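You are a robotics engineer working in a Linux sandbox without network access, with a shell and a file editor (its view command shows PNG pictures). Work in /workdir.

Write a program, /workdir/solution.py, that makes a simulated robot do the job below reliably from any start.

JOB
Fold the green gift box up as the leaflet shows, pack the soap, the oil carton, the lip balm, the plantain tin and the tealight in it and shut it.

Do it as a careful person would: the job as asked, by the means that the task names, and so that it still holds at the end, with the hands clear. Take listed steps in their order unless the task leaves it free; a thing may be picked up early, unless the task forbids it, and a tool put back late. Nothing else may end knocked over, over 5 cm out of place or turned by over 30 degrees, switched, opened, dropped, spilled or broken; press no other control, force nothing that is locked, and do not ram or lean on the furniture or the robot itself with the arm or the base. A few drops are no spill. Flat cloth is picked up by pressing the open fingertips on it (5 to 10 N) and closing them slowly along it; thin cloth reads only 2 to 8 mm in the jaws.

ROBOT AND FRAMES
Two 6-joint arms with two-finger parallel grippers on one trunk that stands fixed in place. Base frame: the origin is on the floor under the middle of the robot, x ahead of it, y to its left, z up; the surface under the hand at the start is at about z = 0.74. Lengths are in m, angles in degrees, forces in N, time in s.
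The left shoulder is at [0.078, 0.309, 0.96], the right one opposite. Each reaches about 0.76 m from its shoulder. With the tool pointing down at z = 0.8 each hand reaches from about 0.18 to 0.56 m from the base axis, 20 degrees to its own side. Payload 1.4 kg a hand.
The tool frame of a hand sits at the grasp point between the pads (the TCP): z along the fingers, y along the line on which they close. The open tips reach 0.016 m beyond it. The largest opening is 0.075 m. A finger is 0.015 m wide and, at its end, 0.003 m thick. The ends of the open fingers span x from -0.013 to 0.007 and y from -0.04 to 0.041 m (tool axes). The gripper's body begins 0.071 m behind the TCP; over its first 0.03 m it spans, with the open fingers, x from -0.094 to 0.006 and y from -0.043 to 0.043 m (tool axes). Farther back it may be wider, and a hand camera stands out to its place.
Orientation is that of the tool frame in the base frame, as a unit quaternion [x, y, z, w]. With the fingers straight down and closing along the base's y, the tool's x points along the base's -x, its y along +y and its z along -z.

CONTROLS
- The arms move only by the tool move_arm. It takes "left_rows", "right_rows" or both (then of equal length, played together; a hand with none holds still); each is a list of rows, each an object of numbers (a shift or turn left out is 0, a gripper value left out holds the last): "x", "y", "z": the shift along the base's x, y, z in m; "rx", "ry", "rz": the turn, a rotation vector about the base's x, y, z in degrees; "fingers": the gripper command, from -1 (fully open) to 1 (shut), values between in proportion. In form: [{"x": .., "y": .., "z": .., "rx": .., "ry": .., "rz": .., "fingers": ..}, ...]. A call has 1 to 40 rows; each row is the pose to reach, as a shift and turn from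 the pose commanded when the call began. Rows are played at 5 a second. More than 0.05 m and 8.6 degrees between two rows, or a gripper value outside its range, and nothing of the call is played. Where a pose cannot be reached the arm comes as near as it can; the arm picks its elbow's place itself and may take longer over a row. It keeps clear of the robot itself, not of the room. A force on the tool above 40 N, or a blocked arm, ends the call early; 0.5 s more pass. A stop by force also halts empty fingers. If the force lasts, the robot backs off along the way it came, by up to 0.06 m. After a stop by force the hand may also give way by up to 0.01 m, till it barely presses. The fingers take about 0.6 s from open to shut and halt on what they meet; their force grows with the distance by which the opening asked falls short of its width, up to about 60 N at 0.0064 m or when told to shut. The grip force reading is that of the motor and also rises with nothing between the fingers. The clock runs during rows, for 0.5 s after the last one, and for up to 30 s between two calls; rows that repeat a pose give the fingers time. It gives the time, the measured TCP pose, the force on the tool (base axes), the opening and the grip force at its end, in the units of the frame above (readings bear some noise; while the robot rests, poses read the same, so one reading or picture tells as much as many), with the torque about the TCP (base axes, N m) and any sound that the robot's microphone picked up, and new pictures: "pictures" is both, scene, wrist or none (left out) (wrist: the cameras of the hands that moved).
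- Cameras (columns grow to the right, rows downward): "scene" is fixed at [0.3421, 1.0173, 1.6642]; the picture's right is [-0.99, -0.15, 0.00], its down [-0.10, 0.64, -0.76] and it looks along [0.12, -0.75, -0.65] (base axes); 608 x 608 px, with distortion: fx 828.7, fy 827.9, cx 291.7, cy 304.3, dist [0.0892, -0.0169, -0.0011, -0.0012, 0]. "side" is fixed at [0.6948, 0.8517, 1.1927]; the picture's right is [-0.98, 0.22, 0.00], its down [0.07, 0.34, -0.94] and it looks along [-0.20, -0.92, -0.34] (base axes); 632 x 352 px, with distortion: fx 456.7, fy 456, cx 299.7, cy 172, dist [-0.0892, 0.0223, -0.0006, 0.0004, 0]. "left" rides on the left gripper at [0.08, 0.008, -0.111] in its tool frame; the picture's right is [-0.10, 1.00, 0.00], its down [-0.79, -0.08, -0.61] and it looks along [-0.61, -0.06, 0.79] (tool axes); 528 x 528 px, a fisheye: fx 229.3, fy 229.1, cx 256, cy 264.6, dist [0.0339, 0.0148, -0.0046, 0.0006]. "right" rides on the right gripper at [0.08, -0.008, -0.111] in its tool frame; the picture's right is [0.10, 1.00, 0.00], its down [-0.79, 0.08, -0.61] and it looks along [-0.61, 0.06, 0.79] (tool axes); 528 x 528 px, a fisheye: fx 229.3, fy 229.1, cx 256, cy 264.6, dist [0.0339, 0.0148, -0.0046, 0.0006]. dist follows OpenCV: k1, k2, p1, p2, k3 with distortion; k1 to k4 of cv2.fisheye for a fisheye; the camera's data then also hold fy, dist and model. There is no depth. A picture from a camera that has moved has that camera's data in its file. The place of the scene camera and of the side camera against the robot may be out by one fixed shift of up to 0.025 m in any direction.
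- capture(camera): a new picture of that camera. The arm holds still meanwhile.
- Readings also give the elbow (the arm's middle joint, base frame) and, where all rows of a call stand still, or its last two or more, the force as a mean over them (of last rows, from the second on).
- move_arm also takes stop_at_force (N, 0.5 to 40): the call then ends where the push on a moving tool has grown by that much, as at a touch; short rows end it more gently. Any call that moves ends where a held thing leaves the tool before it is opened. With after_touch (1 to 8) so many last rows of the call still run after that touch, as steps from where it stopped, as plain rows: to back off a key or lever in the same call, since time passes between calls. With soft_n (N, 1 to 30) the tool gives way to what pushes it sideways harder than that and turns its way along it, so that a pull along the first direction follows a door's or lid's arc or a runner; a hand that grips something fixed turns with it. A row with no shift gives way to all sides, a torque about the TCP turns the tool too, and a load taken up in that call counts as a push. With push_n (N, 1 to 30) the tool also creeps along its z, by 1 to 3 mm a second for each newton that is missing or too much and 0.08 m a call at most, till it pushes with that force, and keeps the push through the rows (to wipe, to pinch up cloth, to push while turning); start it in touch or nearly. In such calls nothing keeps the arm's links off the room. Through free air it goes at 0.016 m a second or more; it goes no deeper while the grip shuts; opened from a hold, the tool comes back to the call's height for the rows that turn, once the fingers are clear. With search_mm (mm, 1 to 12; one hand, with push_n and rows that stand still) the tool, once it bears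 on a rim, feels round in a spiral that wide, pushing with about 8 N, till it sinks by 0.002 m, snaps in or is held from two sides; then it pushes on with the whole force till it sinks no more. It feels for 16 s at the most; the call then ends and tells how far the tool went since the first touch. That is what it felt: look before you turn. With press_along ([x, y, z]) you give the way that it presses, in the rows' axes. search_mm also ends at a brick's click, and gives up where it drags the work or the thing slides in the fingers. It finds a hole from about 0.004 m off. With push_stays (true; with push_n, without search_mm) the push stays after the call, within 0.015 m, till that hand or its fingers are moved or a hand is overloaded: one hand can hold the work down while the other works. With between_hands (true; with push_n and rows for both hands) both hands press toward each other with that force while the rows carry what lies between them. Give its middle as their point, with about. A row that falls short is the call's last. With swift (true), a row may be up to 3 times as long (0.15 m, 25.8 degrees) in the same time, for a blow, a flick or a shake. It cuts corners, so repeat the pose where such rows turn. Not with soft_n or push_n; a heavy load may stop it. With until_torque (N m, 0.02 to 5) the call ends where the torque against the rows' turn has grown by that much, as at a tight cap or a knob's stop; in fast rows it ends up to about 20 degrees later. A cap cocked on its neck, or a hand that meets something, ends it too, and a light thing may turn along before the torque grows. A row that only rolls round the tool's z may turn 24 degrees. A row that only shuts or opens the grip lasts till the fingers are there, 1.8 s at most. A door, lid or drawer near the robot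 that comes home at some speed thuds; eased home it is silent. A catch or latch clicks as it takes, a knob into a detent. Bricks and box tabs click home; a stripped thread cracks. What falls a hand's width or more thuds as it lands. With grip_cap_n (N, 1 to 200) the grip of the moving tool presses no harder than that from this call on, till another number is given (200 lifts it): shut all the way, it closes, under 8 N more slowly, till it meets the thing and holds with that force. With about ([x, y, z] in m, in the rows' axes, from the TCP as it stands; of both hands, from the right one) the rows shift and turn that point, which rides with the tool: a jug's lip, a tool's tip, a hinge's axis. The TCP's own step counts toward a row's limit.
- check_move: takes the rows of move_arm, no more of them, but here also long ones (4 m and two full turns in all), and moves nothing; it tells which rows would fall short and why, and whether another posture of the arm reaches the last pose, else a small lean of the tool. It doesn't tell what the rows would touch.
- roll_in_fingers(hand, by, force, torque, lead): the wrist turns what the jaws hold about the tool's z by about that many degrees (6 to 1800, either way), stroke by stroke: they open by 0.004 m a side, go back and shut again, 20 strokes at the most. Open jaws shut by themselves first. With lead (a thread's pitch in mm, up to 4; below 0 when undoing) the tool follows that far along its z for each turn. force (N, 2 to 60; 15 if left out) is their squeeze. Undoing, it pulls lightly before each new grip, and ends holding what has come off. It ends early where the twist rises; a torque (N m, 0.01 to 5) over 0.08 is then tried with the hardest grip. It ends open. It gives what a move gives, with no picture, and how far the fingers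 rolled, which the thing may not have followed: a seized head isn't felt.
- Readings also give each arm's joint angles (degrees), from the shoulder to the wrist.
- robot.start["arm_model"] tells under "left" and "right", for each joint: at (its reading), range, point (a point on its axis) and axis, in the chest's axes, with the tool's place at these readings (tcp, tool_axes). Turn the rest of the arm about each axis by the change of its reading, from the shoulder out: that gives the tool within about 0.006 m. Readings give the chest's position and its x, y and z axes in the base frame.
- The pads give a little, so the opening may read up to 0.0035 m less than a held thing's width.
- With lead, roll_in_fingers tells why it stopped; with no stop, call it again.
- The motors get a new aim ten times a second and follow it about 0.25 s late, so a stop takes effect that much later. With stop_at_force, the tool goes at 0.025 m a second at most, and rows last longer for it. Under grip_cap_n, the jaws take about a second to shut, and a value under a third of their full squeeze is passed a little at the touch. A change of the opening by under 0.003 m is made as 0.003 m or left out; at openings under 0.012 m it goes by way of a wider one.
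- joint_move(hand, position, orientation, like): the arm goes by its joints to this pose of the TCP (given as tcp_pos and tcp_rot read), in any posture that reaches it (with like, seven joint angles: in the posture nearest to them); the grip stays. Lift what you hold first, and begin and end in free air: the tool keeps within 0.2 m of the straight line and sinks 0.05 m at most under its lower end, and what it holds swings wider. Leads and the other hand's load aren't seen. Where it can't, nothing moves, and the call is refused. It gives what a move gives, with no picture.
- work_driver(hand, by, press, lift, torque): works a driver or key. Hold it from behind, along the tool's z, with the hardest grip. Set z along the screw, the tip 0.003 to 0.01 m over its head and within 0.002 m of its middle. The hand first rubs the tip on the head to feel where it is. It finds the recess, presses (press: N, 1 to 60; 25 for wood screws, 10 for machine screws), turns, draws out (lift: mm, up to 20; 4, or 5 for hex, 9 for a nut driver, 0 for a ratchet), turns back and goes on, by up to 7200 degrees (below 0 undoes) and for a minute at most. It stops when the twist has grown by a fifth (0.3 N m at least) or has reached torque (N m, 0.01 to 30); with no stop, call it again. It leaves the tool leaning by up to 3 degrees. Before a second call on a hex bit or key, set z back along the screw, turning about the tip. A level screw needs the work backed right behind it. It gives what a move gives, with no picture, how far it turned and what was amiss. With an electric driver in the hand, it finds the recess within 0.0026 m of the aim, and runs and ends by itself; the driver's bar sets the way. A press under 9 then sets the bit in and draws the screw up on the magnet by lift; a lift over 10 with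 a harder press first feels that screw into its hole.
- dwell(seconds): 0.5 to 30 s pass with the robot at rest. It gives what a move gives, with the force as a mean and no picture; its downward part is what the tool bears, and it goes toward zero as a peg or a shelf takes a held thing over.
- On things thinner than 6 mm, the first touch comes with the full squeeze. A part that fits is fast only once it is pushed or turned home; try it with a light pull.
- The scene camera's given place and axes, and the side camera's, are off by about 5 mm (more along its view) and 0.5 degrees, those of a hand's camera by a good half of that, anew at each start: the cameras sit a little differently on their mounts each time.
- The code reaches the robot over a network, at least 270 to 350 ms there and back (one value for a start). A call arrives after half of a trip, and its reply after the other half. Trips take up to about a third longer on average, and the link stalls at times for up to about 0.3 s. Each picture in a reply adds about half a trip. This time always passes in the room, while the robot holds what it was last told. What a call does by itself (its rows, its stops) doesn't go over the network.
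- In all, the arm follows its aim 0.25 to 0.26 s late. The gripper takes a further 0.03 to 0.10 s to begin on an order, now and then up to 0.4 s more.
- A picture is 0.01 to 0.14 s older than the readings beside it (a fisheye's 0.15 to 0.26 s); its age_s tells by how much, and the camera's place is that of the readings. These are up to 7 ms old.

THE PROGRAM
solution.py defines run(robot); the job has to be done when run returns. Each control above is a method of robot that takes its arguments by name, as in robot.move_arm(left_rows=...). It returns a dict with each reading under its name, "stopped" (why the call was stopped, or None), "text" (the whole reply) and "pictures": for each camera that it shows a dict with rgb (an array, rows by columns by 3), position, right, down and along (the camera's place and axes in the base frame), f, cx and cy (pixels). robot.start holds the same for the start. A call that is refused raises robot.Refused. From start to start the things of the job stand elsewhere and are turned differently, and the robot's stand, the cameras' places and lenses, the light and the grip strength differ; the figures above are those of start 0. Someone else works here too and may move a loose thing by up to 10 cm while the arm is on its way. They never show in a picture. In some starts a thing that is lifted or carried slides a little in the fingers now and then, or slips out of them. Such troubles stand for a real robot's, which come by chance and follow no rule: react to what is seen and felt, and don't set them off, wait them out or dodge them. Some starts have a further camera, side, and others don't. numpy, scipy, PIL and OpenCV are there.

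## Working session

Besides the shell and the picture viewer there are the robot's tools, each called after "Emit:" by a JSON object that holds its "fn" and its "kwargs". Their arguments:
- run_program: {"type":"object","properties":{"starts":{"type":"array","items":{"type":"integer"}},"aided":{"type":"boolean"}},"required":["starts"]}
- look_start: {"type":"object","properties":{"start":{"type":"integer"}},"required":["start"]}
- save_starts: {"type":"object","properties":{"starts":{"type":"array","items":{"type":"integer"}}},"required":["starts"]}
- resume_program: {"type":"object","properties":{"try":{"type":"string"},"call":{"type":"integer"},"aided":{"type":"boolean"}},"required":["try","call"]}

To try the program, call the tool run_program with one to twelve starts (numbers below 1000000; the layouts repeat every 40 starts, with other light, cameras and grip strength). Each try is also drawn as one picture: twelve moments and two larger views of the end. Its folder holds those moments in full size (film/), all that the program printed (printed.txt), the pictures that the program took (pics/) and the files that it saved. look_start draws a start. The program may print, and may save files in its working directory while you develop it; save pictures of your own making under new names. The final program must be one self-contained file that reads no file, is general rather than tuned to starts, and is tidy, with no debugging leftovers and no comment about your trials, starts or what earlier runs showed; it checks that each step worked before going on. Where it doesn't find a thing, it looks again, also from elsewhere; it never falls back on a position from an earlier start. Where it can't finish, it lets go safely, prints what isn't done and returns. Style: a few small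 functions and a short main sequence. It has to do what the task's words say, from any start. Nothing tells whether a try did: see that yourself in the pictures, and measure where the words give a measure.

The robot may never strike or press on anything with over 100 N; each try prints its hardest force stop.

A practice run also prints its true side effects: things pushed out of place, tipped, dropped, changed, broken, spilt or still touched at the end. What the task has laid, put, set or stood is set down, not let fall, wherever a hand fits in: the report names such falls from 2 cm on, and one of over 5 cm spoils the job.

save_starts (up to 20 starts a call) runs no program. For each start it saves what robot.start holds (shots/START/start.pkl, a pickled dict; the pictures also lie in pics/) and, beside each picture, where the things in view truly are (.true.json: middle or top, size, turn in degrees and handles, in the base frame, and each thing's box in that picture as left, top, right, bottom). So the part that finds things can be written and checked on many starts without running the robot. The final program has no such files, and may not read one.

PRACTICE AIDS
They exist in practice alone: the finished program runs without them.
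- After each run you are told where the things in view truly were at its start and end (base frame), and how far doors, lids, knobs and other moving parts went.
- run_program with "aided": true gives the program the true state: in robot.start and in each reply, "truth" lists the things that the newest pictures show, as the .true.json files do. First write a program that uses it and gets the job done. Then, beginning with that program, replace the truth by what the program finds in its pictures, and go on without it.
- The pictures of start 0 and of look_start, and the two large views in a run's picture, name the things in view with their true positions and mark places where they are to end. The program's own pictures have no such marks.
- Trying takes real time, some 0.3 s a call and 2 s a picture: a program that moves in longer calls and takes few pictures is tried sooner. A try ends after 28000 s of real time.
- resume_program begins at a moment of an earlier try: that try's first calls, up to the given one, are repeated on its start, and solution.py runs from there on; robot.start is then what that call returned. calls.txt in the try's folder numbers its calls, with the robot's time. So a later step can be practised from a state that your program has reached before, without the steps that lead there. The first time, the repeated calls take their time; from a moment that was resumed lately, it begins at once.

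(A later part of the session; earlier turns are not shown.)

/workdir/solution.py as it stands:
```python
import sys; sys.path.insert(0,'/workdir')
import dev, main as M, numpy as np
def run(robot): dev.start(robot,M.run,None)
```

```bash
cd /workdir; cat src/3_arms.py src/4_plan.py
```

```text
# ---------------------------------------------------------------- moving

OPEN = 75.0
FRICTION = np.array([0.45, 1.3, 0.9, 0.65, 0.55, 0.7])  # how far each joint trails its aim
STIFFNESS = np.radians([80, 80, 80, 30, 10, 10]) * 1000  # N mm a degree

# A true pose of the tool, the opening to ask for, and the force and moment to put on the work.
Way = namedtuple("Way", "pose width load", defaults=[np.zeros(6)])


def push(lever, force):
    return np.r_[force, np.cross(lever, force)]


def lifted(way, height):
    return way._replace(pose=pose([0, 0, height]) @ way.pose)


def backed(way, distance):
    return way._replace(pose=way.pose @ pose([0, 0, -distance]))


class Arm:
    """One arm, moved so as to make up for its soft joints and its false readings."""

    def __init__(self, cell, hand):
        self.cell, self.hand, self.name = cell, hand, NAME[hand]
        self.sent = self.reading()
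        self.way = Way(self.sent, OPEN)
        self.error, self.shift, self.lead, self.adrift = np.zeros(6), np.eye(4), np.zeros(6), False
        picture = Picture(cell.reply["pictures"][self.name])
        self.mount = camera_mount(picture, np.linalg.inv(self.sent) @ picture.pose, self.width())

    def reading(self):
        position, turn = (self.cell.reply[f"{self.name}_tcp_{what}"] for what in ("pos", "rot"))
        return pose(1000 * np.array(position), Rotation.from_quat(turn).as_matrix())

    def width(self):
        return 1000 * self.cell.reply[self.name + "_width"]

    def joints(self):
        return joints_for(self.hand, self.reading())[0]

    def where(self):
        return self.shift @ tool_at(self.hand, self.joints() + self.error)

    def joints_at(self, T):
        """What the joints read when the tool is truly at T."""
        return joints_for(self.hand, np.linalg.inv(self.shift) @ T)[0] - self.error

    def miss(self, T):
        """What the fingertips lack to be where pose T has them."""
        return carry(T, TIP) - carry(self.where(), TIP)

    def move(self, *ways, step=30, turn=6, wait=0, cap=200):
        rows, before = [], self.joints_at(self.way.pose)
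        for way in ways:
            last = self.way
            least = 1 + max(np.linalg.norm((way.load - last.load)[:3]) / 4, abs(way.width - last.width) / 30)
            poses = line(last.pose, way.pose, step, turn, least)
            for k, T in enumerate(poses, 1):
                share, q = k / len(poses), self.joints_at(T)
                self.lead, before = np.clip(self.lead + 6 * (q - before), -FRICTION, FRICTION), q
                give = torques(self.hand, q, last.load + share * (way.load - last.load)) / STIFFNESS
                aim = np.clip(q + give + self.lead, LOWEST + 4, HIGHEST - 4)
                rows.append((tool_at(self.hand, aim), last.width + share * (way.width - last.width)))
            self.way = way
        self.play(rows + rows[-1:] * wait, cap)

    def settle(self, times=1, cap=200):
        """Corrects what is left between the pose and its aim."""
        for _ in range(times):
            if np.linalg.norm(self.miss(self.way.pose)) > 1.2:
                q = self.joints()
                short = self.joints_at(self.way.pose) - q
                ahead = joints_for(self.hand, self.sent)[0] - q
                further = short + np.sign(short) * np.maximum(0.9 * FRICTION, ahead * np.sign(short))
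                ahead = np.where(abs(short) > 0.08, further, ahead)
                self.lead = np.clip(ahead - short, -FRICTION, FRICTION)
                aim = np.clip(q + ahead, LOWEST + 4, HIGHEST - 4)
                self.play([(tool_at(self.hand, aim), self.way.width)] * 2, cap)

    def guide(self, *ways, extra=(0, 0, 0), cap=200, limit=np.inf):
        """Goes through the ways one by one, adding what the fingertips lag behind. Returns that extra."""
        for way in ways:
            self.move(way._replace(pose=pose(extra) @ way.pose), step=10, wait=1, cap=cap)
            if np.linalg.norm(self.miss(way.pose)) > limit:
                raise Blocked("the hand is held up")
            extra = extra + 0.5 * self.miss(way.pose)
            extra *= min(1, 20 / np.linalg.norm(extra))
        return extra

    def play(self, aims, cap=200):
        """Sends aims as rows. A stop because card slid out of the fingers does not end them."""
        while aims:
            starts = [self.sent] + [T for T, _ in aims]
            aims = [(T, width) for start, (end, width) in zip(starts, aims) for T in line(start, end, 48, 8.3)]
            rows = [dict(zip(("x", "y", "z", "rx", "ry", "rz"),
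                             (between(self.sent, T) / [1000, 1000, 1000, 1, 1, 1]).tolist()),
                         fingers=float(np.clip(1 - 2 * width / OPEN, -1, 1))) for T, width in aims[:40]]
            reply = self.cell.call("move_arm", **{self.name + "_rows": rows}, grip_cap_n=cap, pictures="none")
            self.sent, done = aims[len(rows) - 1][0], len(rows)
            short = [float(m) for m in re.findall(r"short by ([\d.]+) m", reply["text"])]
            self.adrift |= bool(short)
            if reply["stopped"] or max(short, default=0) > 0.025:
                row = re.search(r"row (\d+)", reply["stopped"] or "")
                self.after_stop()
                if "held thing" not in (reply["stopped"] or ""):
                    self.way, self.lead = Way(self.where(), self.width()), np.zeros(6)
                    raise Blocked(reply["stopped"] or "out of reach")
                done = max(0, min(int(row.group(1)) if row else done, done) - 2)
                aims[done:done + 1] = [(T, aims[done][1]) for T in line(self.sent, aims[done][0], 48, 8, 4)]
            aims = aims[done:]

    def after_stop(self):
        """A stop leaves both arms aiming where they stand, so one that was pressing presses anew."""
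        other = self.cell.arms[-self.hand]
        pressing = other.sent
        for arm in (self, other):
            arm.sent, arm.adrift = arm.reading(), True
        if other.way.load.any():
            other.play([(T, other.way.width) for T in line(other.sent, pressing, 15, 4)])

    def realign(self):
        """In free air after a stop, tells the robot the aim outright."""
        if self.adrift:
            try:
                self.cell.call("joint_move", hand=self.name, position=(self.sent[:3, 3] / 1000).tolist(),
                               orientation=Rotation.from_matrix(self.sent[:3, :3]).as_quat().tolist())
                self.adrift = False
            except self.cell.robot.Refused:
                pass

    def travel(self, way, cap=200):
        """Goes up, over everything on the table, and down to a way."""
        def over(T):
            low = carry(T, hand_points(max(way.width, self.way.width)))[:, 2].min()
            return pose([0, 0, max(0, clear - low)]) @ T

        clear = max(self.cell.edges()[:, 2].max(), TABLE + 50) + 25
        first, last = (joints_for(self.hand, over(T))[0] for T in (self.way.pose, way.pose))
        path = [over(tool_at(self.hand, q)) for q in np.linspace(first, last, int(abs(last - first).max() / 5) + 2)]
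        self.move(Way(path[0], self.way.width), *[Way(T, way.width) for T in path[1:]], way, step=45, turn=8, cap=cap)

    def park(self):
        home = Way(pose([280, -450 * self.hand, 960], rz(-30 * self.hand) @ DOWN), OPEN)
        if np.linalg.norm(between(self.way.pose, home.pose)) > 1:
            self.travel(home)
        self.realign()

    def rise(self):
        """Takes the weight off and leaves upward."""
        free = Way(self.way.pose, self.way.width)
        self.move(*[lifted(free, z) for z in (0, 5, 12, 25, 60)])


# ---------------------------------------------------------------- the robot and what it knows

ANY_ANGLE = range(-2, 132, 2)
JOINT_ERROR = [0.7, 0.8, 1.3, 2.3, 2.3, 2.5]


class Cell:
    """The robot with its beliefs: the box's place and angles, the scene camera's and the joints' errors."""

    def __init__(self, robot):
        self.robot, self.reply, self.heard = robot, robot.start, ""
        self.arms = {hand: Arm(self, hand) for hand in NAME}
        self.angles = dict.fromkeys(list(PANELS)[1:], 0.0)
        self.spot = np.array([420.0, 0, 0])
        self.errors = np.zeros(18)
        self.errors_cov = np.diag(np.r_[[12] * 3, [0.4] * 3, JOINT_ERROR, JOINT_ERROR] ** 2)
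        self.things, self.table_edge = [], 0

    def call(self, control, **arguments):
        reply = getattr(self.robot, control)(**arguments)
        self.reply = {**self.reply, **reply}
        self.heard += " ".join(re.findall(r"heard.*", reply["text"]))
        return reply

    def capture(self, camera):
        return Picture(self.call("capture", camera=camera)["pictures"][camera])

    def box(self):
        return on_table(*self.spot)

    def edges(self, without=()):
        """Points on the panels' edges, in the base frame."""
        pick = ~np.isin(EDGE_PANEL, with_children(without))
        return place(self.box() @ panel_poses(self.angles), EDGE_PANEL[pick], EDGE[pick])

    def park(self):
        for arm in sorted(self.arms.values(), key=lambda arm: arm.way.load.any()):
            if arm.way.load.any():
                arm.rise()
            arm.park()

    def back_off(self):
        """Lets go with both hands, clears the work and looks."""
        for arm in sorted(self.arms.values(), key=lambda arm: arm.way.load.any()):
            for _ in range(3):
                with suppress(Blocked):
                    arm.move(arm.way._replace(width=min(OPEN, arm.width() + 15) * (not arm.way.load.any())))
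                    arm.rise()
                    break
            arm.realign()
        self.park()
        self.look()

    def look(self, arm=None, *loose):
        """Finds the box anew with the scene camera and with an arm's own.

        Each of loose names panels that may have turned, with the angles to try for them.
        Returns the pictures, each with its camera's true pose.
        """
        if arm:
            arm.realign()
            self.call("dwell", seconds=0.5)
        pictures = [self.capture("scene")] + ([self.capture(arm.name)] if arm else [])
        joints = arm.joints() if arm else None
        own = slice(12, 18) if arm and arm.hand == RIGHT else slice(6, 12)

        def cameras(x):
            found = [pictures[0].pose @ nudge(x[:6])]
            if arm:
                found.append(base_shift(arm.hand, x[own]) @ tool_at(arm.hand, joints + x[own] + x[18:24]) @ arm.mount)
            return found

        def views(x):
            return np.linalg.inv(cameras(x)) @ on_table(*x[24:27])

        def fit(start, free, panels, reaches):
            angles = np.array(list(self.angles.values()))
            lying = panel_poses(self.angles)[1:, 2, 2] > cos(2)
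            cov = np.diag(np.r_[np.zeros(18), [0.6] * 6, 15, 15, 5, np.where(lying, 0.3, 2.5)] ** 2)
            cov[:18, :18] = self.errors_cov
            return fit_edges(pictures, lambda x: views(x)[:, None] @ panel_poses(dict(zip(self.angles, x[27:]))),
                             np.r_[self.errors, np.zeros(6), start[24:27], angles], cov,
                             np.r_[start[:27], angles], free, panels, reaches)

        moving = with_children([name for group in loose for name in group])
        still = [k for k in INDEX.values() if k not in moving]
        greenest = best_place(pictures[0], pictures[0].pose @ nudge(self.errors[:6]), self.angles, still, self.spot)
        x = max((fit(np.r_[self.errors, np.zeros(6), spot], np.r_[:6, 24:27], still, np.c_[[12, 12, 8, 5, 3, 2]])
                 for spot in (self.spot, greenest)), key=lambda result: result[2])[0]
        x = fit(x, np.r_[:6, own, 18:27], still, [(2, reach) for reach in (25, 18, 12, 7, 4, 3)])[0]
        for group in loose:
            choices = [dict(zip(group, angles)) for angles in product(*group.values())]
            self.angles.update(best_angles(pictures, views(x), self.angles, choices))
        x, cov, self.support = fit(x, np.r_[:6, own, 18:len(x)], list(INDEX.values()), ((3, 5), (2, 3), (2, 2)))
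        self.errors, self.errors_cov, self.spot = x[:18], cov[:18, :18], x[24:27]
        self.angles = dict(zip(self.angles, x[27:]))
        if arm:
            arm.error, arm.shift = x[own] + x[18:24], base_shift(arm.hand, x[own])
        return list(zip(pictures, cameras(x)))


# ---------------------------------------------------------------- choosing postures

# The arm as balls: link, middle, radius.
BALLS = [(1, (0, 0, 130), 45), (2, (30, 0, 40), 50), (2, (110, 0, 60), 40), (2, (180, 0, 60), 40),
         (3, (0, 0, 0), 65), (3, (0, 0, -37), 65), (4, (0, 0, 0), 65), (5, (-44, 0, -110), 35),
         (5, (-70, 25, -70), 25), (5, (-70, -25, -70), 25), (5, (-15, 25, -70), 25), (5, (-15, -25, -70), 25),
         (5, (30, 0, -120), 15), (5, (80, 0, -115), 25)]
FINGER_BALLS = (-3, 8, 6), (-12, -18, 12), (-12, -45, 16), (-60, -45, 16)
TRUNK = 145
INNER, OUTER = -1, 1

# A way to do a step: the hand, the poses it passes, a penalty, and the values that define it.
Option = namedtuple("Option", "hand ways cost style")


def hand_points(width):
    """The corners of the fingers' bases, of the gripper and its camera, and last the two fingertips."""
    return np.array([(x, g * (width / 2 + 26), -55) for g in (1, -1) for x in (6, -88)]
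                    + [(x, y, -71) for x in (-94, 6) for y in (-43, 43)]
                    + [(100, 0, -100), (0, width / 2, 16), (0, -width / 2, 16)])


def gap(A, B):
    return (np.linalg.norm(A[:, None, :3] - B[:, :3], axis=2) - A[:, 3:] - B[:, 3]).min()


def room(hand, ways):
    """The least margin of the ways to the joints' ends, the table and the trunk, and the balls they sweep."""
    margin, swept = np.inf, []
    for way in ways:
        q, reserve = joints_for(hand, way.pose)
        if reserve < 0:
            return reserve, None
        frames = links(hand, q)
        fingers = [(5, (x, g * (way.width / 2 + r), z), r) for g in (1, -1) for x, z, r in FINGER_BALLS]
        balls = np.array([(*carry(frames[k], p), r) for k, p, r in BALLS + fingers])
        high = balls[4:][balls[4:, 2] > TABLE + 90]
        margin = min(margin, 2 * reserve, (high[:, 0] - high[:, 3]).min(initial=np.inf) - TRUNK,
                     carry(way.pose, hand_points(way.width)[:-2])[:, 2].min() - TABLE - 5)
        swept.append(balls)
    return margin, np.vstack(swept)


def obstacles(cell, without=()):
    """The raised panels' edges and the things on the table, as balls."""
    edges = cell.edges([name for name in without if name in PANELS])[::2]
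    balls = [(*p, -13) for p in edges[edges[:, 2] > TABLE + 8]]
    balls += [(*p, -4) for thing in cell.things if thing.name not in without for p in thing.rim()]
    return np.array(balls + [(0, 0, 0, 0)])


def ranked(options, in_the_way=None):
    """The options that can be done, best first, each with its score and the balls it sweeps."""
    found = []
    for option in options:
        margin, balls = room(option.hand, option.ways)
        if margin > 0 and in_the_way is not None:
            margin = min(margin, gap(balls, in_the_way))
        if margin > 0:
            found.append((min(margin, 28) - option.cost, option, balls))
    return sorted(found, key=lambda entry: -entry[0])


def pointing(point, R, force=0):
    """The way with the shut fingertips on a point, pressing down."""
    return Way(pose(point - R @ TIP, R), 0, push(R @ TIP, [0, 0, -force]))


def holds(cell, hand, spots):
    """Options for pinning the blank down with the shut fingers."""
    for spot, tilt, turn, roll in product(spots, (0, 15, 30, 42), (-35, 0, 35), (-60, 0, 60)):
        point = carry(cell.box(), [*spot, CARD])
        x, y, _ = point - shoulder(hand)
        R = rz(atan(y, x) + turn) @ ry(-tilt) @ rz(roll) @ DOWN
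        cost = 0.05 * abs(tilt - 15) + 0.02 * (abs(roll) + abs(turn)) + 0.2 * max(0, 300 - np.hypot(x, y))
        if point[0] > cell.table_edge + 20:
            yield Option(hand, [pointing(point, R)], cost, (spot, R))


def best_pair(cell, options, spots):
    """The best option for the work together with a hold for the other hand, and their score."""
    best, in_the_way, found = (-np.inf, None, None), obstacles(cell), {}
    for score, work, balls in ranked(options):
        if score <= best[0]:
            break
        if work.hand not in found:
            found[work.hand] = ranked(holds(cell, -work.hand, spots), in_the_way)
        for hold_score, hold, hold_balls in found[work.hand]:
            if min(score - hold.cost, hold_score - work.cost) > best[0]:
                apart = gap(balls, hold_balls) - 22
                total = min(score - hold.cost, hold_score - work.cost, apart - work.cost - hold.cost)
                if apart > 0 and total > best[0]:
                    best = total, work, hold
    return best


def in_plane(box, spot, out, flip, sway):
    """Ways of a hand that closes in the upright plane through a spot, with x along the heading out.

    Each puts one fingertip at (x, z) with the tool leaning inward; inner and outer are the
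    forces (outward, downward) that the two fingertips put on the work.
    """
    plane = box @ pose([*spot, 0], rz(out))

    def at(x, z, lean, width, tip=INNER, inner=(0, 0), outer=(0, 0), ask=None):
        R = plane[:3, :3] @ ry(-lean) @ rx(sway) @ rz(90 * flip) @ DOWN
        levers = {g: R @ (TIP - [0, flip * g * width / 2, 0]) for g in (INNER, 0, OUTER)}
        load = sum(push(levers[g], plane[:3, :3] @ [f[0], 0, -f[1]]) for g, f in ((INNER, inner), (OUTER, outer)))
        return Way(pose(carry(plane, [x, 0, z]) - levers[tip], R), width if ask is None else ask, load)

    return at


def on_panel(box, name, point, along, flip):
    """Ways with the fingertips on both faces of a panel at a point, pointing along a heading in it."""
    def at(angles, width, back=0):
        R = rz(along) @ np.array([[0, 0, 1], [-flip, 0, 0], [0, -flip, 0]])
        grasp = pose([*point, CARD / 2] - R @ (TIP + [0, 0, back]), R)
        return Way(box @ panel_poses(angles)[INDEX[name]] @ grasp, width)

    return at


def stances(sways=range(-40, 41, 10)):
    return [(hand, flip, sway) for hand, flip, sway in product(NAME, (1, -1), sways) if sway * flip > -25]
```

```bash
cd /workdir; cat dev.py lg.py build.py; ls runs | tail -8
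```

```text
"""development hooks round main.py: log, snapshots"""
import os, main as M, numpy as np, sys, pickle, glob, copy, traceback, time, cv2
np.set_printoptions(precision=1,suppress=True,linewidth=220)
TRUE={'front wall':'front','wall top':'top','inner wall':'inner','back wall':'back','lid':'lid','lid flap':'flap'}
for s,n in (('left','far'),('right','near')): TRUE.update({s+' side':n+' side',s+' front ear':n+' front ear',s+' back ear':n+' back ear',s+' lid wing':n+' wing'})
SHORT={n:(''.join(w[0] for w in n.split()) if ' ' in n else n) for n in TRUE.values()}
class G: n=0; ang={}; box=np.zeros(3); tilt=0; things={}; shown={}; sbox=np.zeros(3); snaps={}; looks=[]; t0=time.time()
def say(*a): open('log.txt','a').write(' '.join(str(x) for x in a)+'\n')
def I(v): return '('+' '.join('%.0f'%x for x in v)+')'
def truth(r):
    for t in r.get('truth',[]):
        n=t['name'].replace('green gift box','').strip()
        if n in TRUE and 'now' in t: G.ang[TRUE[n]]=t['now']
        elif n=='': G.box=np.array([t['centre'][0]*1e3,t['centre'][1]*1e3,t['yaw']%360-180]); G.tilt=t['tilt']
        elif 'centre' in t: G.things[n]=t
def where():
    f=sys._getframe(2); out=[]
    while f:
        if f.f_code.co_filename.endswith(('main.py','solution.py','exp.py')) and f.f_code.co_name not in ('play','call','capture','run'): out.append(f.f_code.co_name)
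        f=f.f_back
    return '<'.join(out[:2])
def changes():
    o=''
    if (abs(G.box-G.sbox)>[1.5,1.5,.8]).any(): o+=' box'+I(G.box); G.sbox=G.box
    if G.tilt>1: o+=' tilt%.0f'%G.tilt
    for k,v in G.ang.items():
        if abs(v-G.shown.get(k,0))>2: o+=' %s=%.0f'%(SHORT[k],v); G.shown[k]=v
    return o
_call=M.Cell.call
def call(c,control,**a):
    r=_call(c,control,**a); G.n+=1; truth(r)
    if control=='move_arm':
        arm=c.arms[M.LEFT if 'left_rows' in a else M.RIGHT]; tip=M.carry(np.linalg.inv(c.box())@arm.where(),M.TIP)
        ex=' '.join(l for l in r['text'].split('\n') if l.startswith('heard'))+(' STOP '+r['stopped'][:45] if r['stopped'] else '')+(' REACH '+r['text'][r['text'].index('out of reach')-60:][:160] if 'out of reach' in r['text'] else '')
        say('m',G.n,'t%d'%r['time'],where(),arm.name[0],I(tip),'e'+I(arm.miss(arm.way.pose)),'w%.0f'%arm.width(),'g%.0f'%r[arm.name+'_gripper_force'],changes(),ex)
    return r
M.Cell.call=call
def state(c):
    d={k:v for k,v in c.__dict__.items() if k not in ('robot','reply','arms')}
    return copy.deepcopy((d,{h:{k:v for k,v in a.__dict__.items() if k!='cell'} for h,a in c.arms.items()}))
def snap(c): G.snaps[G.n]=(c.reply['time'],c.reply['left_tcp_pos'],c.reply['right_tcp_pos'],state(c))
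_look=M.Cell.look
def look(c,arm=None,*loose):
    before=state(c); out=_look(c,arm,*loose); inv=np.linalg.inv
    G.looks.append(dict(n=G.n,before=before,hand=arm and arm.hand,loose=loose,reply={k:v for k,v in c.reply.items() if k not in ('pictures','truth')},ang=dict(G.ang),box=G.box,cams=[G.cams[k] for k in ['scene']+([arm.name] if arm else [])]))
    bad=' '.join('%s:%.0f/%.0f'%(SHORT[k],v,G.ang[k]) for k,v in c.angles.items() if k in G.ang and abs(v-G.ang[k])>3.5)
    say('L',G.n,where(),arm.name[0] if arm else '-',c.support,'d'+str(c.spot-G.box) if G.ang else I(c.spot),'err',arm.error if arm else '','BAD '+bad if bad else '',changes(),
        '' if G.ang else ' '.join('%s~%.0f'%(SHORT[k],c.angles[k]) for g in loose for k in g)); return out
M.Cell.look=look
_back=M.Cell.back_off
def back_off(c): say('B',G.n,traceback.format_exc()[-120:].replace('\n','|')); _back(c)
M.Cell.back_off=back_off
_cap=M.Cell.capture; G.cams={}; G.npic=0
def capture(c,camera):
    p=_cap(c,camera); G.npic+=1; G.cams[camera]=({k:v for k,v in c.reply['pictures'][camera].items() if k!='rgb'},camera,G.npic); return p
M.Cell.capture=capture
_move=M.Arm.move
def move(a,*w,**k): _move(a,*w,**k); snap(a.cell)
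M.Arm.move=move
def step(name):
    f=getattr(M,name)
    def g(c,*a,**k):
        n=G.n; out=f(c,*a,**k)
        if G.n==n: return out
        c.call('dwell',seconds=.5); snap(c)
        say('S',G.n,'t%d'%c.reply['time'],name,*[getattr(x,'name',x) for x in a][:1],'box'+I(G.box if G.ang else c.spot),' '.join('%s=%.0f'%(SHORT[k],v) for k,v in (G.ang or c.angles).items() if abs(v)>2)); return out
    setattr(M,name,g)
for n in ('survey','clear_way','crease','slide','turn_ear','raise_wall','stand_back','lock_front','pack','tuck_lid','press_lid'): step(n)
_notice=M.notice
def notice(t,views,floor=0):
    ok=_notice(t,views,floor); tr=G.things.get(t.name)
    say('N',t.name,ok,I(t.spot) if ok else '','true'+I([*np.array(tr['centre'])*1e3,(tr['yaw'])%180-90,tr['tilt']]) if tr else ''); return ok
M.notice=notice
_pair=M.best_pair
def best_pair(*a):
    s,w,h=_pair(*a); say('P',round(s) if w else None,w and (w.hand,np.round(w.style).tolist(),h.style[0])); return s,w,h
M.best_pair=best_pair
_stroke=M.stroke
def stroke(arm,name,at,lean,most):
    a=M.fold_of(arm.cell,name); _stroke(arm,name,at,lean,most); R=at(0,0,0,0).pose
    say('K',name,arm.name[0],'lean%d'%lean,'sway%.0f'%np.degrees(np.arccos(-R[2,2]+1e-9 if R[2,2]>0 else min(1,-R[2,2]))),'%.0f->%.0f'%(a,M.fold_of(arm.cell,name)),'true',*['%.0f'%G.ang.get(k,0) for k in [name]+['inner']*(name=='top')])
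M.stroke=stroke
def start(robot,fresh,resumed=None):
    truth(robot.start)
    try:
        if robot.start['time']==0: fresh(robot)
        else:
            hit=[]
            for f in sorted(glob.glob('/workdir/runs/*/cell.pkl'))[::-1]:
                if os.path.getsize(f)<100: continue
                hit+=[(abs(v[0]-robot.start['time'])+200*np.abs(np.subtract([v[1],v[2]],[robot.start['left_tcp_pos'],robot.start['right_tcp_pos']])).max(),f,n,v) for n,v in pickle.load(open(f,'rb')).items()]
                if hit and min(h[0] for h in hit)<.03: break
            off,f,n,v=min(hit,key=lambda h:h[0]); hit=[(n,v)]; say('match',off,robot.start['time'],robot.start['left_tcp_pos'],robot.start['right_tcp_pos']); assert off<1
            G.n,(_,_,_,(d,arms))=hit[-1]; c=M.Cell.__new__(M.Cell); c.__dict__.update(d,robot=robot,reply=robot.start,arms={})
            for h,a in arms.items(): c.arms[h]=M.Arm.__new__(M.Arm); c.arms[h].__dict__.update(a,cell=c)
            say('resumed',f,G.n); resumed(c)
    except Exception: say('X',traceback.format_exc()[-420:].replace('\n','|'))
    finally: pickle.dump(G.snaps,open('cell.pkl','wb')); pickle.dump(G.looks,open('looks.pkl','wb')); say('wall',round(time.time()-G.t0))

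def limit(name,n):
    f=getattr(M,name); k=[0]
    def g(*a,**kw):
        k[0]+=1
        if k[0]>n: raise Exception('limit '+name)
        return f(*a,**kw)
    setattr(M,name,g)
"""lg.py REGEX [starts] [from-to]: lines of the newest run's logs"""
import sys,glob,re,os
n=os.environ.get("N") or sorted(glob.glob("/workdir/runs/*"))[-1].split("/")[-1][:3]
for d in sorted(glob.glob(f'/workdir/runs/{n}_*')):
    if len(sys.argv)>2 and sys.argv[2] and d.split('start')[-1] not in sys.argv[2].split(','): continue
    print('==',d[14:]); a,b=map(int,sys.argv[3].split('-')) if len(sys.argv)>3 else (0,9999); k=0
    for l in open(d+'/log.txt'):
        m=re.match(r'[mLS] (\d+)',l); k=int(m.group(1)) if m else k
        if re.search(sys.argv[1],l) and a<=k<=b: print(re.sub(r'\s+',' ',l).replace('[ ','[').replace(' ]',']')[:int(os.environ.get('W',170))])
import glob
open('/workdir/main.py','w').write(''.join(open(f).read() for f in sorted(glob.glob('/workdir/src/*.py'))))
085_start34
086_start34
087_start17
087_start23
087_start28
087_start30
087_start36
087_start9
```

```bash
cd /workdir; W=200 python3 lg.py '^[SKXB]' 17 500-1108 | sed -E 's/(box\([^)]*\)).*(back=[-0-9]*)?.*/\1/' ; W=190 python3 lg.py '^[mLSBX]' 17 900-1108 | head -130
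```

```text
== 087_start17
K near wing r lean36 sway0 17->32 true 32 
K near wing r lean36 sway0 33->39 true 39 
S 529 t1227 slide [400 0 0] box(398 4 0)
K near wing r lean36 sway0 39->46 true 45 
K near wing r lean36 sway0 46->49 true 48 
S 571 t1339 slide [400 0 0] box(400 3 0)
K near wing r lean36 sway0 48->48 true 48 
K near wing r lean36 sway0 49->79 true 77 
K near wing r lean36 sway0 79->82 true 81 
K near wing r lean36 sway0 82->84 true 84 
S 621 t1482 crease near wing box(402 6 2)
K flap r lean45 sway0 0->2 true 3 
K flap r lean45 sway0 2->21 true 22 
K flap r lean45 sway0 21->40 true 40 
K flap r lean45 sway0 40->41 true 41 
K flap r lean45 sway10 41->70 true 69 
S 680 t1601 crease flap box(403 41 -1)
S 693 t1628 slide [400 0 0] box(401 0 0)
S 713 t1683 raise_wall back box(404 -2 2)
S 736 t1740 stand_back [400 0 0] box(404 -3 2)
S 762 t1788 pack soap box(404 -3 2)
S 788 t1836 pack oil carton box(405 -5 0)
S 813 t1881 pack lip balm box(405 -5 0)
S 839 t1928 pack plantain tin box(405 -5 0)
S 864 t1972 pack tealight box(405 -5 0)
B 935 File "/workdir/main.py", line 897, in approach| raise Blocked("the box has moved")|main.Blocked: the box has moved| 
S 966 t2185 slide [400 0 0] box(397 -6 0)
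B 1041 File "/workdir/main.py", line 581, in guide| raise Blocked("the hand is held up")|main.Blocked: the hand is held up| 
B 1108 /main.py", line 912, in run_step| raise Failed(complaint.format(*what))|main.Failed: the lid's flap is not tucked in| 
== 087_start17
m 900 t2042 move<tuck_flap r (-1 -47 64) e(-0 -9 -11) w63 g0 box(406 16 -1) flap=65 
m 901 t2044 move<guide l (-6 51 92) e(7 14 -2) w0 g42 flap=86 
m 902 t2045 move<tuck_flap r (-1 -46 65) e(0 -10 -11) w63 g0 
m 903 t2046 move<guide l (-5 53 85) e(9 16 -2) w0 g42 box(405 19 -1) flap=79 
m 904 t2047 move<tuck_flap r (-2 -44 65) e(1 -12 -12) w63 g0 
m 905 t2048 move<guide l (-3 53 82) e(10 19 -3) w0 g42 
m 906 t2049 move<tuck_flap r (-3 -42 65) e(1 -13 -13) w63 g0 box(405 22 -1) 
m 907 t2051 move<guide l (-1 53 81) e(9 21 -7) w0 g42 
m 908 t2052 move<tuck_flap r (-3 -41 66) e(1 -14 -14) w63 g0 
m 909 t2053 move<guide l (-1 55 76) e(9 23 -7) w0 g43 flap=76 
m 910 t2055 move<tuck_flap r (-3 -40 66) e(1 -14 -15) w60 g1 
m 911 t2056 move<guide l (-1 53 70) e(9 26 -9) w0 g43 box(405 24 -1) flap=80 
m 912 t2057 move<tuck_flap r (-3 -37 66) e(2 -17 -17) w60 g1 box(405 27 -2) 
m 913 t2058 move<guide l (-2 58 60) e(9 26 -8) w0 g42 flap=72 
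m 914 t2059 move<tuck_flap r (-3 -34 67) e(2 -20 -20) w60 g0 box(406 32 -2) 
m 915 t2061 move<guide l (-2 61 53) e(8 26 -10) w0 g42 
m 916 t2062 move<tuck_flap r (-3 -33 67) e(2 -21 -21) w57 g1 box(406 34 -2) flap=70 
m 917 t2064 move<tuck_flap l (-2 60 44) e(2 -6 7) w0 g43 flap=84 
m 918 t2065 move<tuck_flap r (-3 -35 66) e(2 -18 -21) w58 g2 
m 919 t2067 move<tuck_flap l (0 85 65) e(-0 -4 3) w0 g42 flap=69 
m 920 t2068 move<guide r (-2 -44 60) e(1 -10 -16) w57 g1 
m 921 t2070 move<guide r (-2 -44 60) e(1 -15 -25) w57 g2 
m 922 t2071 move<guide r (-2 -46 56) e(1 -17 -31) w57 g2 
m 924 t2085 move<tuck_lid r (-2 -54 107) e(0 6 7) w74 g0 box(407 69 -3) lid=24 back=66 
m 925 t2089 move<travel r (-129 -457 202) e(1 2 2) w75 g0 back=48 
m 926 t2091 move<travel l (-6 118 121) e(6 -2 3) w0 g42 
L 929 see_lid<tuck_lid l [10, 14] d[63.4 -183.6 -41.4] err [0.1 0.4 -0.2 -0.3 0.9 -4.8] BAD top:74/93 inner:93/86 lid:52/24 flap:58/69 ns:94/90 nw:85/80 fbe:85/90 fw:99/95 
m 930 t2099 move<travel l (-531 271 206) e(1 1 -2) w75 g0 lid=22 
m 931 t2108 move<travel l (-91 -0 142) e(-7 7 -67) w40 g0 box(396 78 -8) lid=57 back=24 nw=79 flap=112 nbe=83 fbe=83 
m 932 t2109 move<travel l (-86 -4 112) e(-7 13 -37) w40 g3 lid=80 back=-0 flap=146 
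L 935 approach<slide l [10, 2] d[34.9 -169.9 -50.1] err [0.1 0.3 -0.3 -0.2 0.7 -4.8] BAD top:74/93 inner:93/86 back:50/-0 lid:52/78 flap:58/163 ns:94/90 nbe:86/82 nw:85/79 fbe:85/81 fw:99/95
B 935 File "/workdir/main.py", line 897, in approach| raise Blocked("the box has moved")|main.Blocked: the box has moved| 
m 936 t2114 move<back_off l (-43 -4 83) e(-6 13 -8) w55 g1 box(382 97 -1) lid=65 
m 937 t2116 move<rise l (-56 -3 130) e(-0 1 5) w56 g1 box(369 77 3) tilt5 lid=50 back=22 flap=141 
m 938 t2117 move<back_off r (225 -321 201) e(4 2 3) w75 g0 box(367 76 3) tilt5 flap=139 
m 939 t2119 move<rise r (246 -311 259) e(-15 14 5) w75 g0 tilt4 
m 940 t2128 move<travel l (-542 159 205) e(2 -2 -1) w75 g0 box(370 32 14) lid=36 flap=95 
m 941 t2130 move<travel r (226 -320 203) e(3 2 1) w75 g0 
L 942 back_off<run_step - [52] d[99.9 -188. -73.9] err BAD top:74/93 inner:93/86 back:50/24 lid:52/36 flap:58/95 ns:93/90 nbe:86/82 nw:85/79 fw:99/95 
m 943 t2136 move<travel r (-106 -9 76) e(11 0 -1) w40 g0 back=12 
L 946 approach<slide r [59, 4] d[95.6 -169. -68.3] err [-0.7 -1.3 -0.6 -1.7 -2. -0.6] BAD top:74/93 inner:93/86 back:50/12 lid:52/36 flap:58/95 ns:93/90 nbe:86/82 nw:85/79 fbe:85/81 fw:99/95
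m 947 t2143 move<slide r (-103 -3 19) e(3 -0 3) w0 g25 back=7 
m 948 t2148 move<slide r (-203 -52 26) e(-6 3 -2) w0 g25 box(351 39 9) lid=34 back=10 
m 949 t2150 settle<slide r (-204 -52 26) e(-5 2 -2) w0 g25 
m 950 t2152 move<slide r (-210 -55 75) e(2 -1 0) w40 g0 box(341 41 7) 
L 953 slide<run_step r [107, 4] d[0.5 -2.5 -0.5] err [-0.7 -0.8 -0.2 -1.4 -2. -0.6] BAD top:74/93 inner:93/86 back:49/10 lid:51/34 flap:58/94 ns:93/90 nbe:86/82 nw:85/79 fs:93/90 fbe:85/81 f
m 954 t2161 move<travel r (-113 -479 204) e(-1 -1 0) w75 g0 
m 955 t2167 move<travel l (-105 10 73) e(6 -10 2) w40 g0 
L 958 approach<slide l [111, 78] d[0.3 -1.9 0.2] err [-0.2 0.8 -0.3 -0.6 0.7 -5.] BAD top:74/93 inner:93/86 back:48/10 lid:50/34 flap:58/94 nbe:86/82 nw:87/79 fs:93/90 fbe:85/81 fw:99/95 
m 959 t2174 move<slide l (-102 4 17) e(1 -4 5) w2 g48 
m 960 t2177 move<slide l (-48 -26 19) e(1 -8 5) w2 g47 box(398 5 1) 
m 961 t2178 settle<slide l (-49 -35 27) e(2 2 -3) w2 g48 box(398 -5 0) tilt2 
m 962 t2180 move<slide l (-49 -35 72) e(2 1 3) w38 g0 
L 965 slide<run_step l [128, 76] d[0.3 -1.4 -0.1] err [-0.1 1.1 -0.4 -0.8 0.6 -5.1] BAD top:74/93 inner:93/86 back:47/10 lid:49/34 flap:58/94 nfe:86/90 nbe:86/82 nw:87/79 fs:94/90 fbe:85/81 
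S 966 t2185 slide [400 0 0] box(397 -6 0) lid=34 inner=86 top=93 back=10 nfe=90 front=89 nw=79 flap=94 nbe=82 fw=95 fbe=81 ns=90 ffe=90 fs=90 
m 967 t2192 move<travel l (-10 90 89) e(10 -4 5) w0 g38 
L 970 approach<hold_ridge l [87, 152] d[-1.7 -1.3 0.2] err [0.2 0.8 -0.5 -0.4 0.7 -4.6] BAD top:74/93 inner:93/86 back:47/10 lid:49/34 flap:58/94 nbe:86/82 nw:89/79 fbe:85/81 fw:99/95 
m 971 t2197 move<hold_ridge l (-5 62 64) e(5 -1 2) w0 g39 
m 972 t2198 settle<hold_ridge l (1 60 66) e(-1 1 -0) w0 g39 
m 973 t2201 move<hold_ridge l (-4 63 46) e(4 -2 8) w0 g39 
m 974 t2205 move<travel r (-9 -228 132) e(9 0 2) w66 g0 
m 975 t2207 move<swing_lid r (-7 -141 64) e(7 0 1) w66 g0 
m 976 t2208 move<guide r (-4 -120 60) e(4 4 3) w66 g0 lid=48 back=1 
m 977 t2210 move<guide r (-3 -110 63) e(5 14 6) w67 g4 lid=58 
m 978 t2212 move<guide r (2 -78 71) e(1 6 -1) w66 g1 box(402 22 0) lid=51 inner=84 top=95 back=12 flap=97 
m 979 t2214 move<guide r (2 -65 61) e(0 10 4) w66 g3 box(402 34 0) lid=62 back=-0 
m 980 t2216 move<guide r (6 -49 64) e(-5 11 -4) w62 g0 box(399 62 1) lid=50 back=8 STOP stopped in row 3 (right hand): the held thing 
m 981 t2217 after_stop<move l (-6 75 16) e(6 -14 38) w0 g39 lid=47 
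m 982 t2219 move<guide r (4 -40 65) e(-2 2 -4) w65 g1 lid=57 back=3 
m 983 t2220 move<guide r (-6 -56 63) e(6 0 3) w65 g0 lid=41 back=8 flap=95 
m 984 t2222 move<guide r (-8 -52 58) e(10 2 5) w65 g0 lid=51 back=0 
m 985 t2223 move<lower_lid r (-6 -57 53) e(6 8 8) w65 g0 lid=48 
m 986 t2227 move<lower_lid l (4 105 123) e(-4 6 -4) w0 g39 box(398 68 1) lid=43 
m 987 t2228 move<guide r (-6 -52 42) e(6 7 15) w65 g0 box(396 79 1) back=2 
m 988 t2229 move<guide r (-5 -50 43) e(8 9 19) w62 g0 box(396 82 2) lid=40 back=6 
L 992 lower_lid<tuck_lid l [95, 88] d[0.5 -1.5 0.4] err [-0.2 -0.3 -0.4 -0. 0.8 -4.8] BAD top:74/95 inner:93/84 back:90/6 lid:74/40 flap:71/96 nbe:86/81 nw:89/79 fbe:85/81 fw:99/95 
m 993 t2236 move<tuck_flap l (-5 81 73) e(5 -1 1) w0 g39 
m 994 t2237 settle<tuck_flap l (-3 80 70) e(3 -1 5) w0 g39 
m 995 t2239 move<tuck_flap r (-14 -137 35) e(7 8 14) w59 g0 box(395 89 2) flap=104 
m 996 t2240 move<guide l (-6 71 64) e(6 1 3) w0 g39 
m 997 t2241 move<tuck_flap r (-14 -135 37) e(7 5 12) w59 g0 
m 998 t2242 move<guide l (1 67 63) e(2 3 1) w0 g39 
m 999 t2244 move<tuck_flap r (-13 -135 38) e(6 5 12) w59 g0 
m 1000 t2245 move<guide l (0 69 64) e(2 3 1) w0 g39 
m 1001 t2246 move<tuck_flap r (-14 -133 38) e(7 4 12) w59 g0 box(394 91 2) 
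m 1002 t2247 move<guide l (2 62 65) e(0 7 -2) w0 g39 
m 1003 t2248 move<tuck_flap r (-15 -132 38) e(8 3 11) w59 g0 
m 1004 t2249 move<guide l (-2 58 62) e(4 10 -2) w0 g40 
m 1005 t2250 move<tuck_flap r (-15 -131 39) e(9 2 11) w59 g0 
m 1006 t2252 move<guide l (-2 58 62) e(5 11 -3) w0 g39 
m 1007 t2253 move<tuck_flap r (-15 -131 39) e(9 1 10) w59 g0 
m 1008 t2254 move<guide l (3 57 63) e(0 13 -5) w0 g39 
m 1009 t2255 move<tuck_flap r (-16 -131 39) e(9 1 11) w59 g0 
m 1010 t2256 move<guide l (-4 58 59) e(6 13 -3) w0 g39 
m 1011 t2257 move<tuck_flap r (-17 -130 34) e(11 1 15) w59 g0 box(391 96 2) back=4 
m 1012 t2259 move<guide l (-2 59 58) e(6 15 -4) w0 g39 
m 1013 t2260 move<tuck_flap r (-17 -127 33) e(10 -2 14) w59 g0 box(389 100 4) flap=108 
m 1014 t2261 move<guide l (1 61 51) e(4 16 -6) w0 g39 box(389 100 3) 
m 1015 t2262 move<tuck_flap r (-17 -128 29) e(11 -1 16) w59 g0 box(388 102 4) flap=111 
m 1016 t2264 move<tuck_flap l (-4 42 55) e(4 12 -4) w0 g39 
m 1017 t2265 move<tuck_flap r (-17 -136 24) e(10 7 22) w59 g0 flap=114 
m 1018 t2267 move<tuck_flap l (-1 79 67) e(0 3 1) w0 g39 
m 1019 t2269 move<guide r (-18 -139 21) e(11 11 22) w56 g0 flap=118 
m 1020 t2270 move<guide r (-13 -133 30) e(12 10 24) w56 g0 flap=114 
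m 1021 t2271 move<guide r (-11 -131 35) e(13 9 24) w56 g0 lid=38 flap=112 
m 1023 t2285 move<tuck_lid r (-11 -131 107) e(5 8 8) w75 g0 box(388 103 5) flap=95 
m 1024 t2289 move<travel r (-141 -529 202) e(4 3 2) w75 g0 fbe=81 
m 1026 t2292 move<travel l (-1 116 125) e(1 -0 -1) w0 g39 
L 1029 see_lid<tuck_lid l [108, 141] d[-0.7 -1.5 -0.3] err [0.3 0.7 -0.3 -0.6 0.7 -4.8] BAD top:74/95 inner:93/84 back:48/6 lid:54/36 flap:58/95 nfe:86/90 nbe:86/81 nw:92/79 fbe:85/81 fw:99/
m 1030 t2299 move<travel l (-78 359 205) e(1 -2 -1) w75 g0 
m 1031 t2303 move<travel l (-13 87 93) e(13 -0 1) w0 g42 
L 1034 approach<hold_ridge l [24, 149] d[1.2 -10.7 0.] err [0.1 -0.4 -0.9 0.2 -0.2 -4.3] BAD top:74/95 inner:93/84 back:52/6 lid:60/36 flap:60/95 nbe:86/81 nw:91/79 fs:94/90 fbe:85/81 fw:99/
m 1035 t2309 move<hold_ridge l (-7 60 65) e(7 1 1) w0 g43 
m 1036 t2310 settle<hold_ridge l (0 61 64) e(-0 0 2) w0 g42 
m 1037 t2312 move<hold_ridge l (-4 61 52) e(4 0 2) w0 g42 
m 1038 t2316 move<travel r (-9 -210 135) e(9 1 5) w66 g0 
m 1039 t2318 move<swing_lid r (-8 -123 69) e(8 1 4) w66 g0 back=10 flap=97 
m 1040 t2320 move<guide r (-2 -106 64) e(1 7 -1) w66 g0 lid=50 back=1 flap=95 
m 1041 t2321 move<guide r (1 -102 62) e(-2 22 0) w66 g1 lid=52 
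B 1041 File "/workdir/main.py", line 581, in guide| raise Blocked("the hand is held up")|main.Blocked: the hand is held up| 
m 1042 t2322 move<back_off l (-4 61 52) e(4 -0 2) w0 g42 
m 1043 t2325 move<rise l (5 65 110) e(-5 -5 4) w0 g42 box(385 134 5) lid=46 
m 1044 t2328 move<back_off r (2 -78 57) e(-1 -2 5) w33 g55 box(386 156 4) tilt5 lid=14 back=10 flap=109 
m 1045 t2330 move<rise r (2 -80 114) e(-1 0 8) w33 g55 box(387 144 4) tilt24 lid=-4 
m 1046 t2334 move<travel l (-74 367 204) e(-1 0 0) w75 g0 tilt24 
m 1047 t2338 move<travel r (-156 -532 204) e(1 0 0) w75 g0 box(395 52 7) flap=94 
L 1048 back_off<run_step - [108] d[0.5 -2.8 -0.2] err BAD top:74/95 inner:93/84 back:51/10 lid:59/-5 flap:60/94 nbe:86/81 nw:91/79 fs:94/90 fbe:85/80 fw:99/95 
m 1049 t2344 move<travel l (-11 89 91) e(11 -1 3) w0 g42 nbe=81 
L 1052 approach<hold_ridge l [84, 135] d[-1.6 -1.8 0.1] err [0.4 0.8 -0.7 -0.3 0.8 -4.4] BAD top:74/95 inner:93/84 back:51/10 lid:59/-5 flap:60/94 nbe:86/81 nw:93/79 fbe:85/80 fw:99/95 
```

```bash
cd /workdir; W=220 python3 lg.py '^[mLSBXN]' 17 864-900;  W=220 python3 lg.py '^[mLSBX]' 28 | awk '/hold_ridge/{n++} n>=6' | tail -62
```

```text
== 087_start17
S 864 t1972 pack tealight box(405 -5 0) lid=12 inner=86 top=93 back=45 nfe=90 front=89 nw=83 flap=62 nbe=86 fw=95 fbe=86 ns=90 ffe=90 fs=90 
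m 865 t1977 move<travel l (-123 460 204) e(2 -2 -0) w75 g0 
m 866 t1981 move<travel l (-32 -2 123) e(6 2 -0) w75 g0 
L 869 pack_things l [143, 166] d[1.3 -1.4 0.4] err [0.2 0.8 -0.1 -0.8 0.9 -4.5] BAD top:74/93 inner:93/86 nfe:82/90 fs:94/90 fw:99/95 
N soap True (455 8 -0) true(454 11 753 0 0) 
N oil carton True (452 -43 0) true(447 -41 754 1 0) 
N lip balm True (355 -44 0) true(354 -41 754 0 0) 
N plantain tin True (341 8 -92) true(341 12 752 78 0) 
N tealight True (388 7 -92) true(389 10 751 33 0) 
m 870 t1991 move<travel l (-122 460 205) e(1 -2 -1) w75 g0 
m 871 t1995 move<travel l (-9 87 91) e(9 -1 3) w0 g42 
L 874 approach<hold_ridge l [137, 187] d[-0.9 -1.7 0.9] err [0.1 0.9 -0.5 -0.4 0.6 -4.5] BAD top:74/93 inner:93/86 nfe:84/90 fs:93/90 fw:99/95 
m 875 t2000 move<hold_ridge l (-4 63 65) e(4 -2 1) w0 g42 
m 876 t2001 settle<hold_ridge l (0 61 63) e(-0 0 3) w0 g42 
m 877 t2004 move<hold_ridge l (-4 63 46) e(4 -2 8) w0 g42 
m 878 t2008 move<travel r (-9 -251 114) e(9 -0 3) w46 g0 
m 879 t2010 move<swing_lid r (-8 -166 45) e(8 2 4) w46 g0 
m 880 t2011 move<guide r (-3 -149 53) e(3 1 3) w63 g0 back=49 
m 881 t2013 move<guide r (-2 -129 64) e(4 0 4) w66 g0 back=62 
m 882 t2015 move<guide r (-2 -106 73) e(5 -2 2) w66 g0 lid=16 back=74 nbe=88 
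m 883 t2016 move<guide r (-1 -82 76) e(5 -5 0) w66 g0 lid=18 back=84 fbe=89 
m 884 t2018 move<guide r (-3 -62 72) e(7 -5 -0) w69 g0 lid=25 back=90 
m 885 t2019 move<guide r (-3 -53 68) e(3 -3 -2) w66 g0 lid=33 
m 886 t2021 move<guide r (-2 -48 62) e(3 -4 -1) w66 g2 lid=41 
m 887 t2022 move<lower_lid r (-2 -48 61) e(2 -0 -0) w66 g4 
m 888 t2026 move<lower_lid l (2 106 121) e(-2 5 -2) w0 g42 
m 889 t2027 move<guide r (1 -42 62) e(-1 -4 -5) w63 g2 box(407 6 0) 
m 890 t2028 move<guide r (1 -43 62) e(-1 -3 -10) w63 g2 
L 893 lower_lid<tuck_lid l [112, 151] d[-1.2 -1.7 0.5] err [0.1 0.8 -0.4 -0.5 1. -4.6] BAD top:74/93 inner:93/86 flap:50/62 ns:94/90 nfe:86/91 nbe:86/90 nw:85/81 fbe:85/90 fw:99/95 nw=81 
m 894 t2034 move<tuck_flap l (-1 45 152) e(1 -1 3) w0 g43 
m 895 t2035 settle<tuck_flap l (-0 44 156) e(0 0 -1) w0 g42 
m 896 t2036 move<tuck_flap r (-0 -55 63) e(-1 -1 -9) w63 g1 
m 897 t2038 move<guide l (-2 44 140) e(2 -2 3) w0 g42 
m 898 t2039 move<tuck_flap r (0 -51 64) e(-2 -5 -10) w63 g0 box(407 12 0) 
m 899 t2040 move<guide l (-0 45 136) e(1 1 1) w0 g42 
m 900 t2042 move<tuck_flap r (-1 -47 64) e(-0 -9 -11) w63 g0 box(406 16 -1) flap=65 
m 815 t1832 move<hold_ridge l (-5 61 67) e(5 0 -1) w0 g43 
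m 816 t1833 settle<hold_ridge l (-1 62 64) e(1 -1 2) w0 g43 
m 817 t1836 move<hold_ridge l (-6 63 45) e(7 -2 9) w0 g43 
m 818 t1840 move<travel r (-8 -250 119) e(8 -2 -2) w47 g0 
m 819 t1842 move<swing_lid r (-7 -168 48) e(7 3 2) w47 g0 
m 820 t1843 move<guide r (-3 -149 54) e(3 1 2) w62 g0 
m 821 t1845 move<guide r (-2 -127 64) e(3 -2 2) w65 g0 back=61 
m 822 t1847 move<guide r (-4 -106 70) e(6 -2 3) w65 g0 back=72 nbe=88 
m 823 t1848 move<guide r (-3 -83 76) e(7 -4 1) w65 g0 lid=18 back=83 fbe=89 
m 824 t1850 move<guide r (-6 -61 73) e(11 -6 -1) w68 g0 lid=25 back=90 
m 825 t1851 move<guide r (-5 -53 69) e(5 -4 -3) w68 g0 lid=34 
m 826 t1853 move<guide r (-4 -47 64) e(7 -5 -3) w65 g2 lid=40 
m 827 t1854 move<lower_lid r (-4 -48 61) e(4 -1 -0) w65 g1 inner=88 
m 828 t1858 move<lower_lid l (1 105 123) e(-1 6 -4) w0 g42 lid=43 top=91 
m 829 t1859 move<guide r (-4 -45 55) e(4 -1 2) w65 g1 lid=53 fw=87 
m 830 t1860 move<guide r (-3 -44 51) e(5 -1 4) w62 g1 lid=61 
L 833 lower_lid<tuck_lid l [150, 148] d[-2.7 -0.4 0.5] err [-0.6 0.4 0.4 1.2 -2.1 3.4] BAD top:73/91 inner:93/88 lid:72/62 flap:55/64 ns:93/89 fs:95/89 fbe:84/90 
m 834 t1865 move<tuck_flap l (-5 81 86) e(5 -1 2) w0 g42 
m 835 t1866 settle<tuck_flap l (1 79 87) e(-1 1 1) w0 g43 box(402 2 1) 
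m 836 t1868 move<tuck_flap r (-3 -43 47) e(3 -0 3) w62 g1 lid=70 
m 837 t1869 move<guide l (-2 75 77) e(2 -2 2) w0 g43 
m 838 t1870 move<tuck_flap r (-4 -43 47) e(4 -0 2) w62 g0 
m 839 t1872 move<guide l (-2 69 71) e(4 -0 2) w0 g43 box(402 2 0) flap=66 
m 840 t1873 move<tuck_flap r (-4 -43 47) e(3 -0 3) w62 g0 
m 841 t1874 move<guide l (0 60 71) e(2 2 -0) w0 g42 flap=87 
m 842 t1875 move<tuck_flap r (-5 -41 48) e(4 -2 2) w62 g0 
m 843 t1876 move<guide l (1 58 71) e(1 2 -4) w0 g42 
m 844 t1877 move<tuck_flap r (-5 -41 48) e(4 -2 2) w62 g0 
m 845 t1879 move<guide l (1 57 71) e(0 0 -8) w0 g43 
m 846 t1880 move<tuck_flap r (-5 -42 48) e(5 -1 2) w62 g0 
m 847 t1881 move<guide l (1 55 71) e(-0 -2 -11) w0 g43 lid=73 back=88 
m 848 t1882 move<tuck_flap r (-5 -43 48) e(4 -0 3) w62 g0 
m 849 t1883 move<guide l (1 54 69) e(-0 -4 -13) w0 g43 lid=76 back=85 
m 850 t1884 move<tuck_flap r (-5 -44 48) e(5 1 3) w62 g0 
m 851 t1886 move<guide l (-0 54 67) e(0 -8 -13) w0 g42 box(402 1 1) 
m 852 t1887 move<tuck_flap r (-5 -46 48) e(5 3 0) w59 g0 
m 853 t1888 move<guide l (-3 39 47) e(3 4 -2) w0 g43 box(400 -2 0) lid=82 flap=122 
m 854 t1889 move<tuck_flap r (-7 -46 44) e(7 4 3) w59 g0 
m 855 t1891 move<guide l (-3 41 41) e(5 5 0) w0 g42 lid=84 flap=119 
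m 856 t1892 move<tuck_flap r (-7 -45 42) e(7 3 4) w59 g1 back=89 
m 857 t1893 move<tuck_flap l (-6 52 44) e(6 2 6) w0 g43 box(398 2 1) flap=113 
m 858 t1894 move<tuck_flap r (-8 -44 40) e(8 2 5) w59 g0 flap=110 
m 859 t1896 move<tuck_flap l (1 81 65) e(-1 0 3) w0 g43 box(398 6 0) lid=94 flap=86 
m 860 t1897 move<guide r (-7 -40 34) e(7 -1 10) w56 g1 
m 861 t1899 move<guide r (-7 -41 36) e(10 -1 12) w56 g0 
m 862 t1900 move<guide r (-6 -42 37) e(13 -0 14) w56 g1 
m 864 t1914 move<tuck_lid r (-1 -41 109) e(0 4 6) w75 g0 
m 865 t1917 move<travel r (-121 -452 204) e(-1 1 -0) w75 g0 nw=88 
m 866 t1919 move<travel l (-2 119 117) e(2 -3 7) w0 g43 
L 869 see_lid<tuck_lid l [165, 289] d[-3.2 -0. 0.2] err [-0.5 1. 0.4 1. -2.5 3.4] BAD top:73/92 inner:93/88 lid:91/95 flap:60/84 ns:94/90 fbe:84/89 
m 870 t1926 move<travel l (-113 448 206) e(1 -1 -2) w75 g0 
S 871 t1928 tuck_lid [400 0 0] box(399 5 0) lid=95 back=88 nw=88 nbe=89 inner=88 flap=84 nfe=90 top=92 front=89 fw=87 ns=90 fbe=89 fs=89 ffe=90 
```

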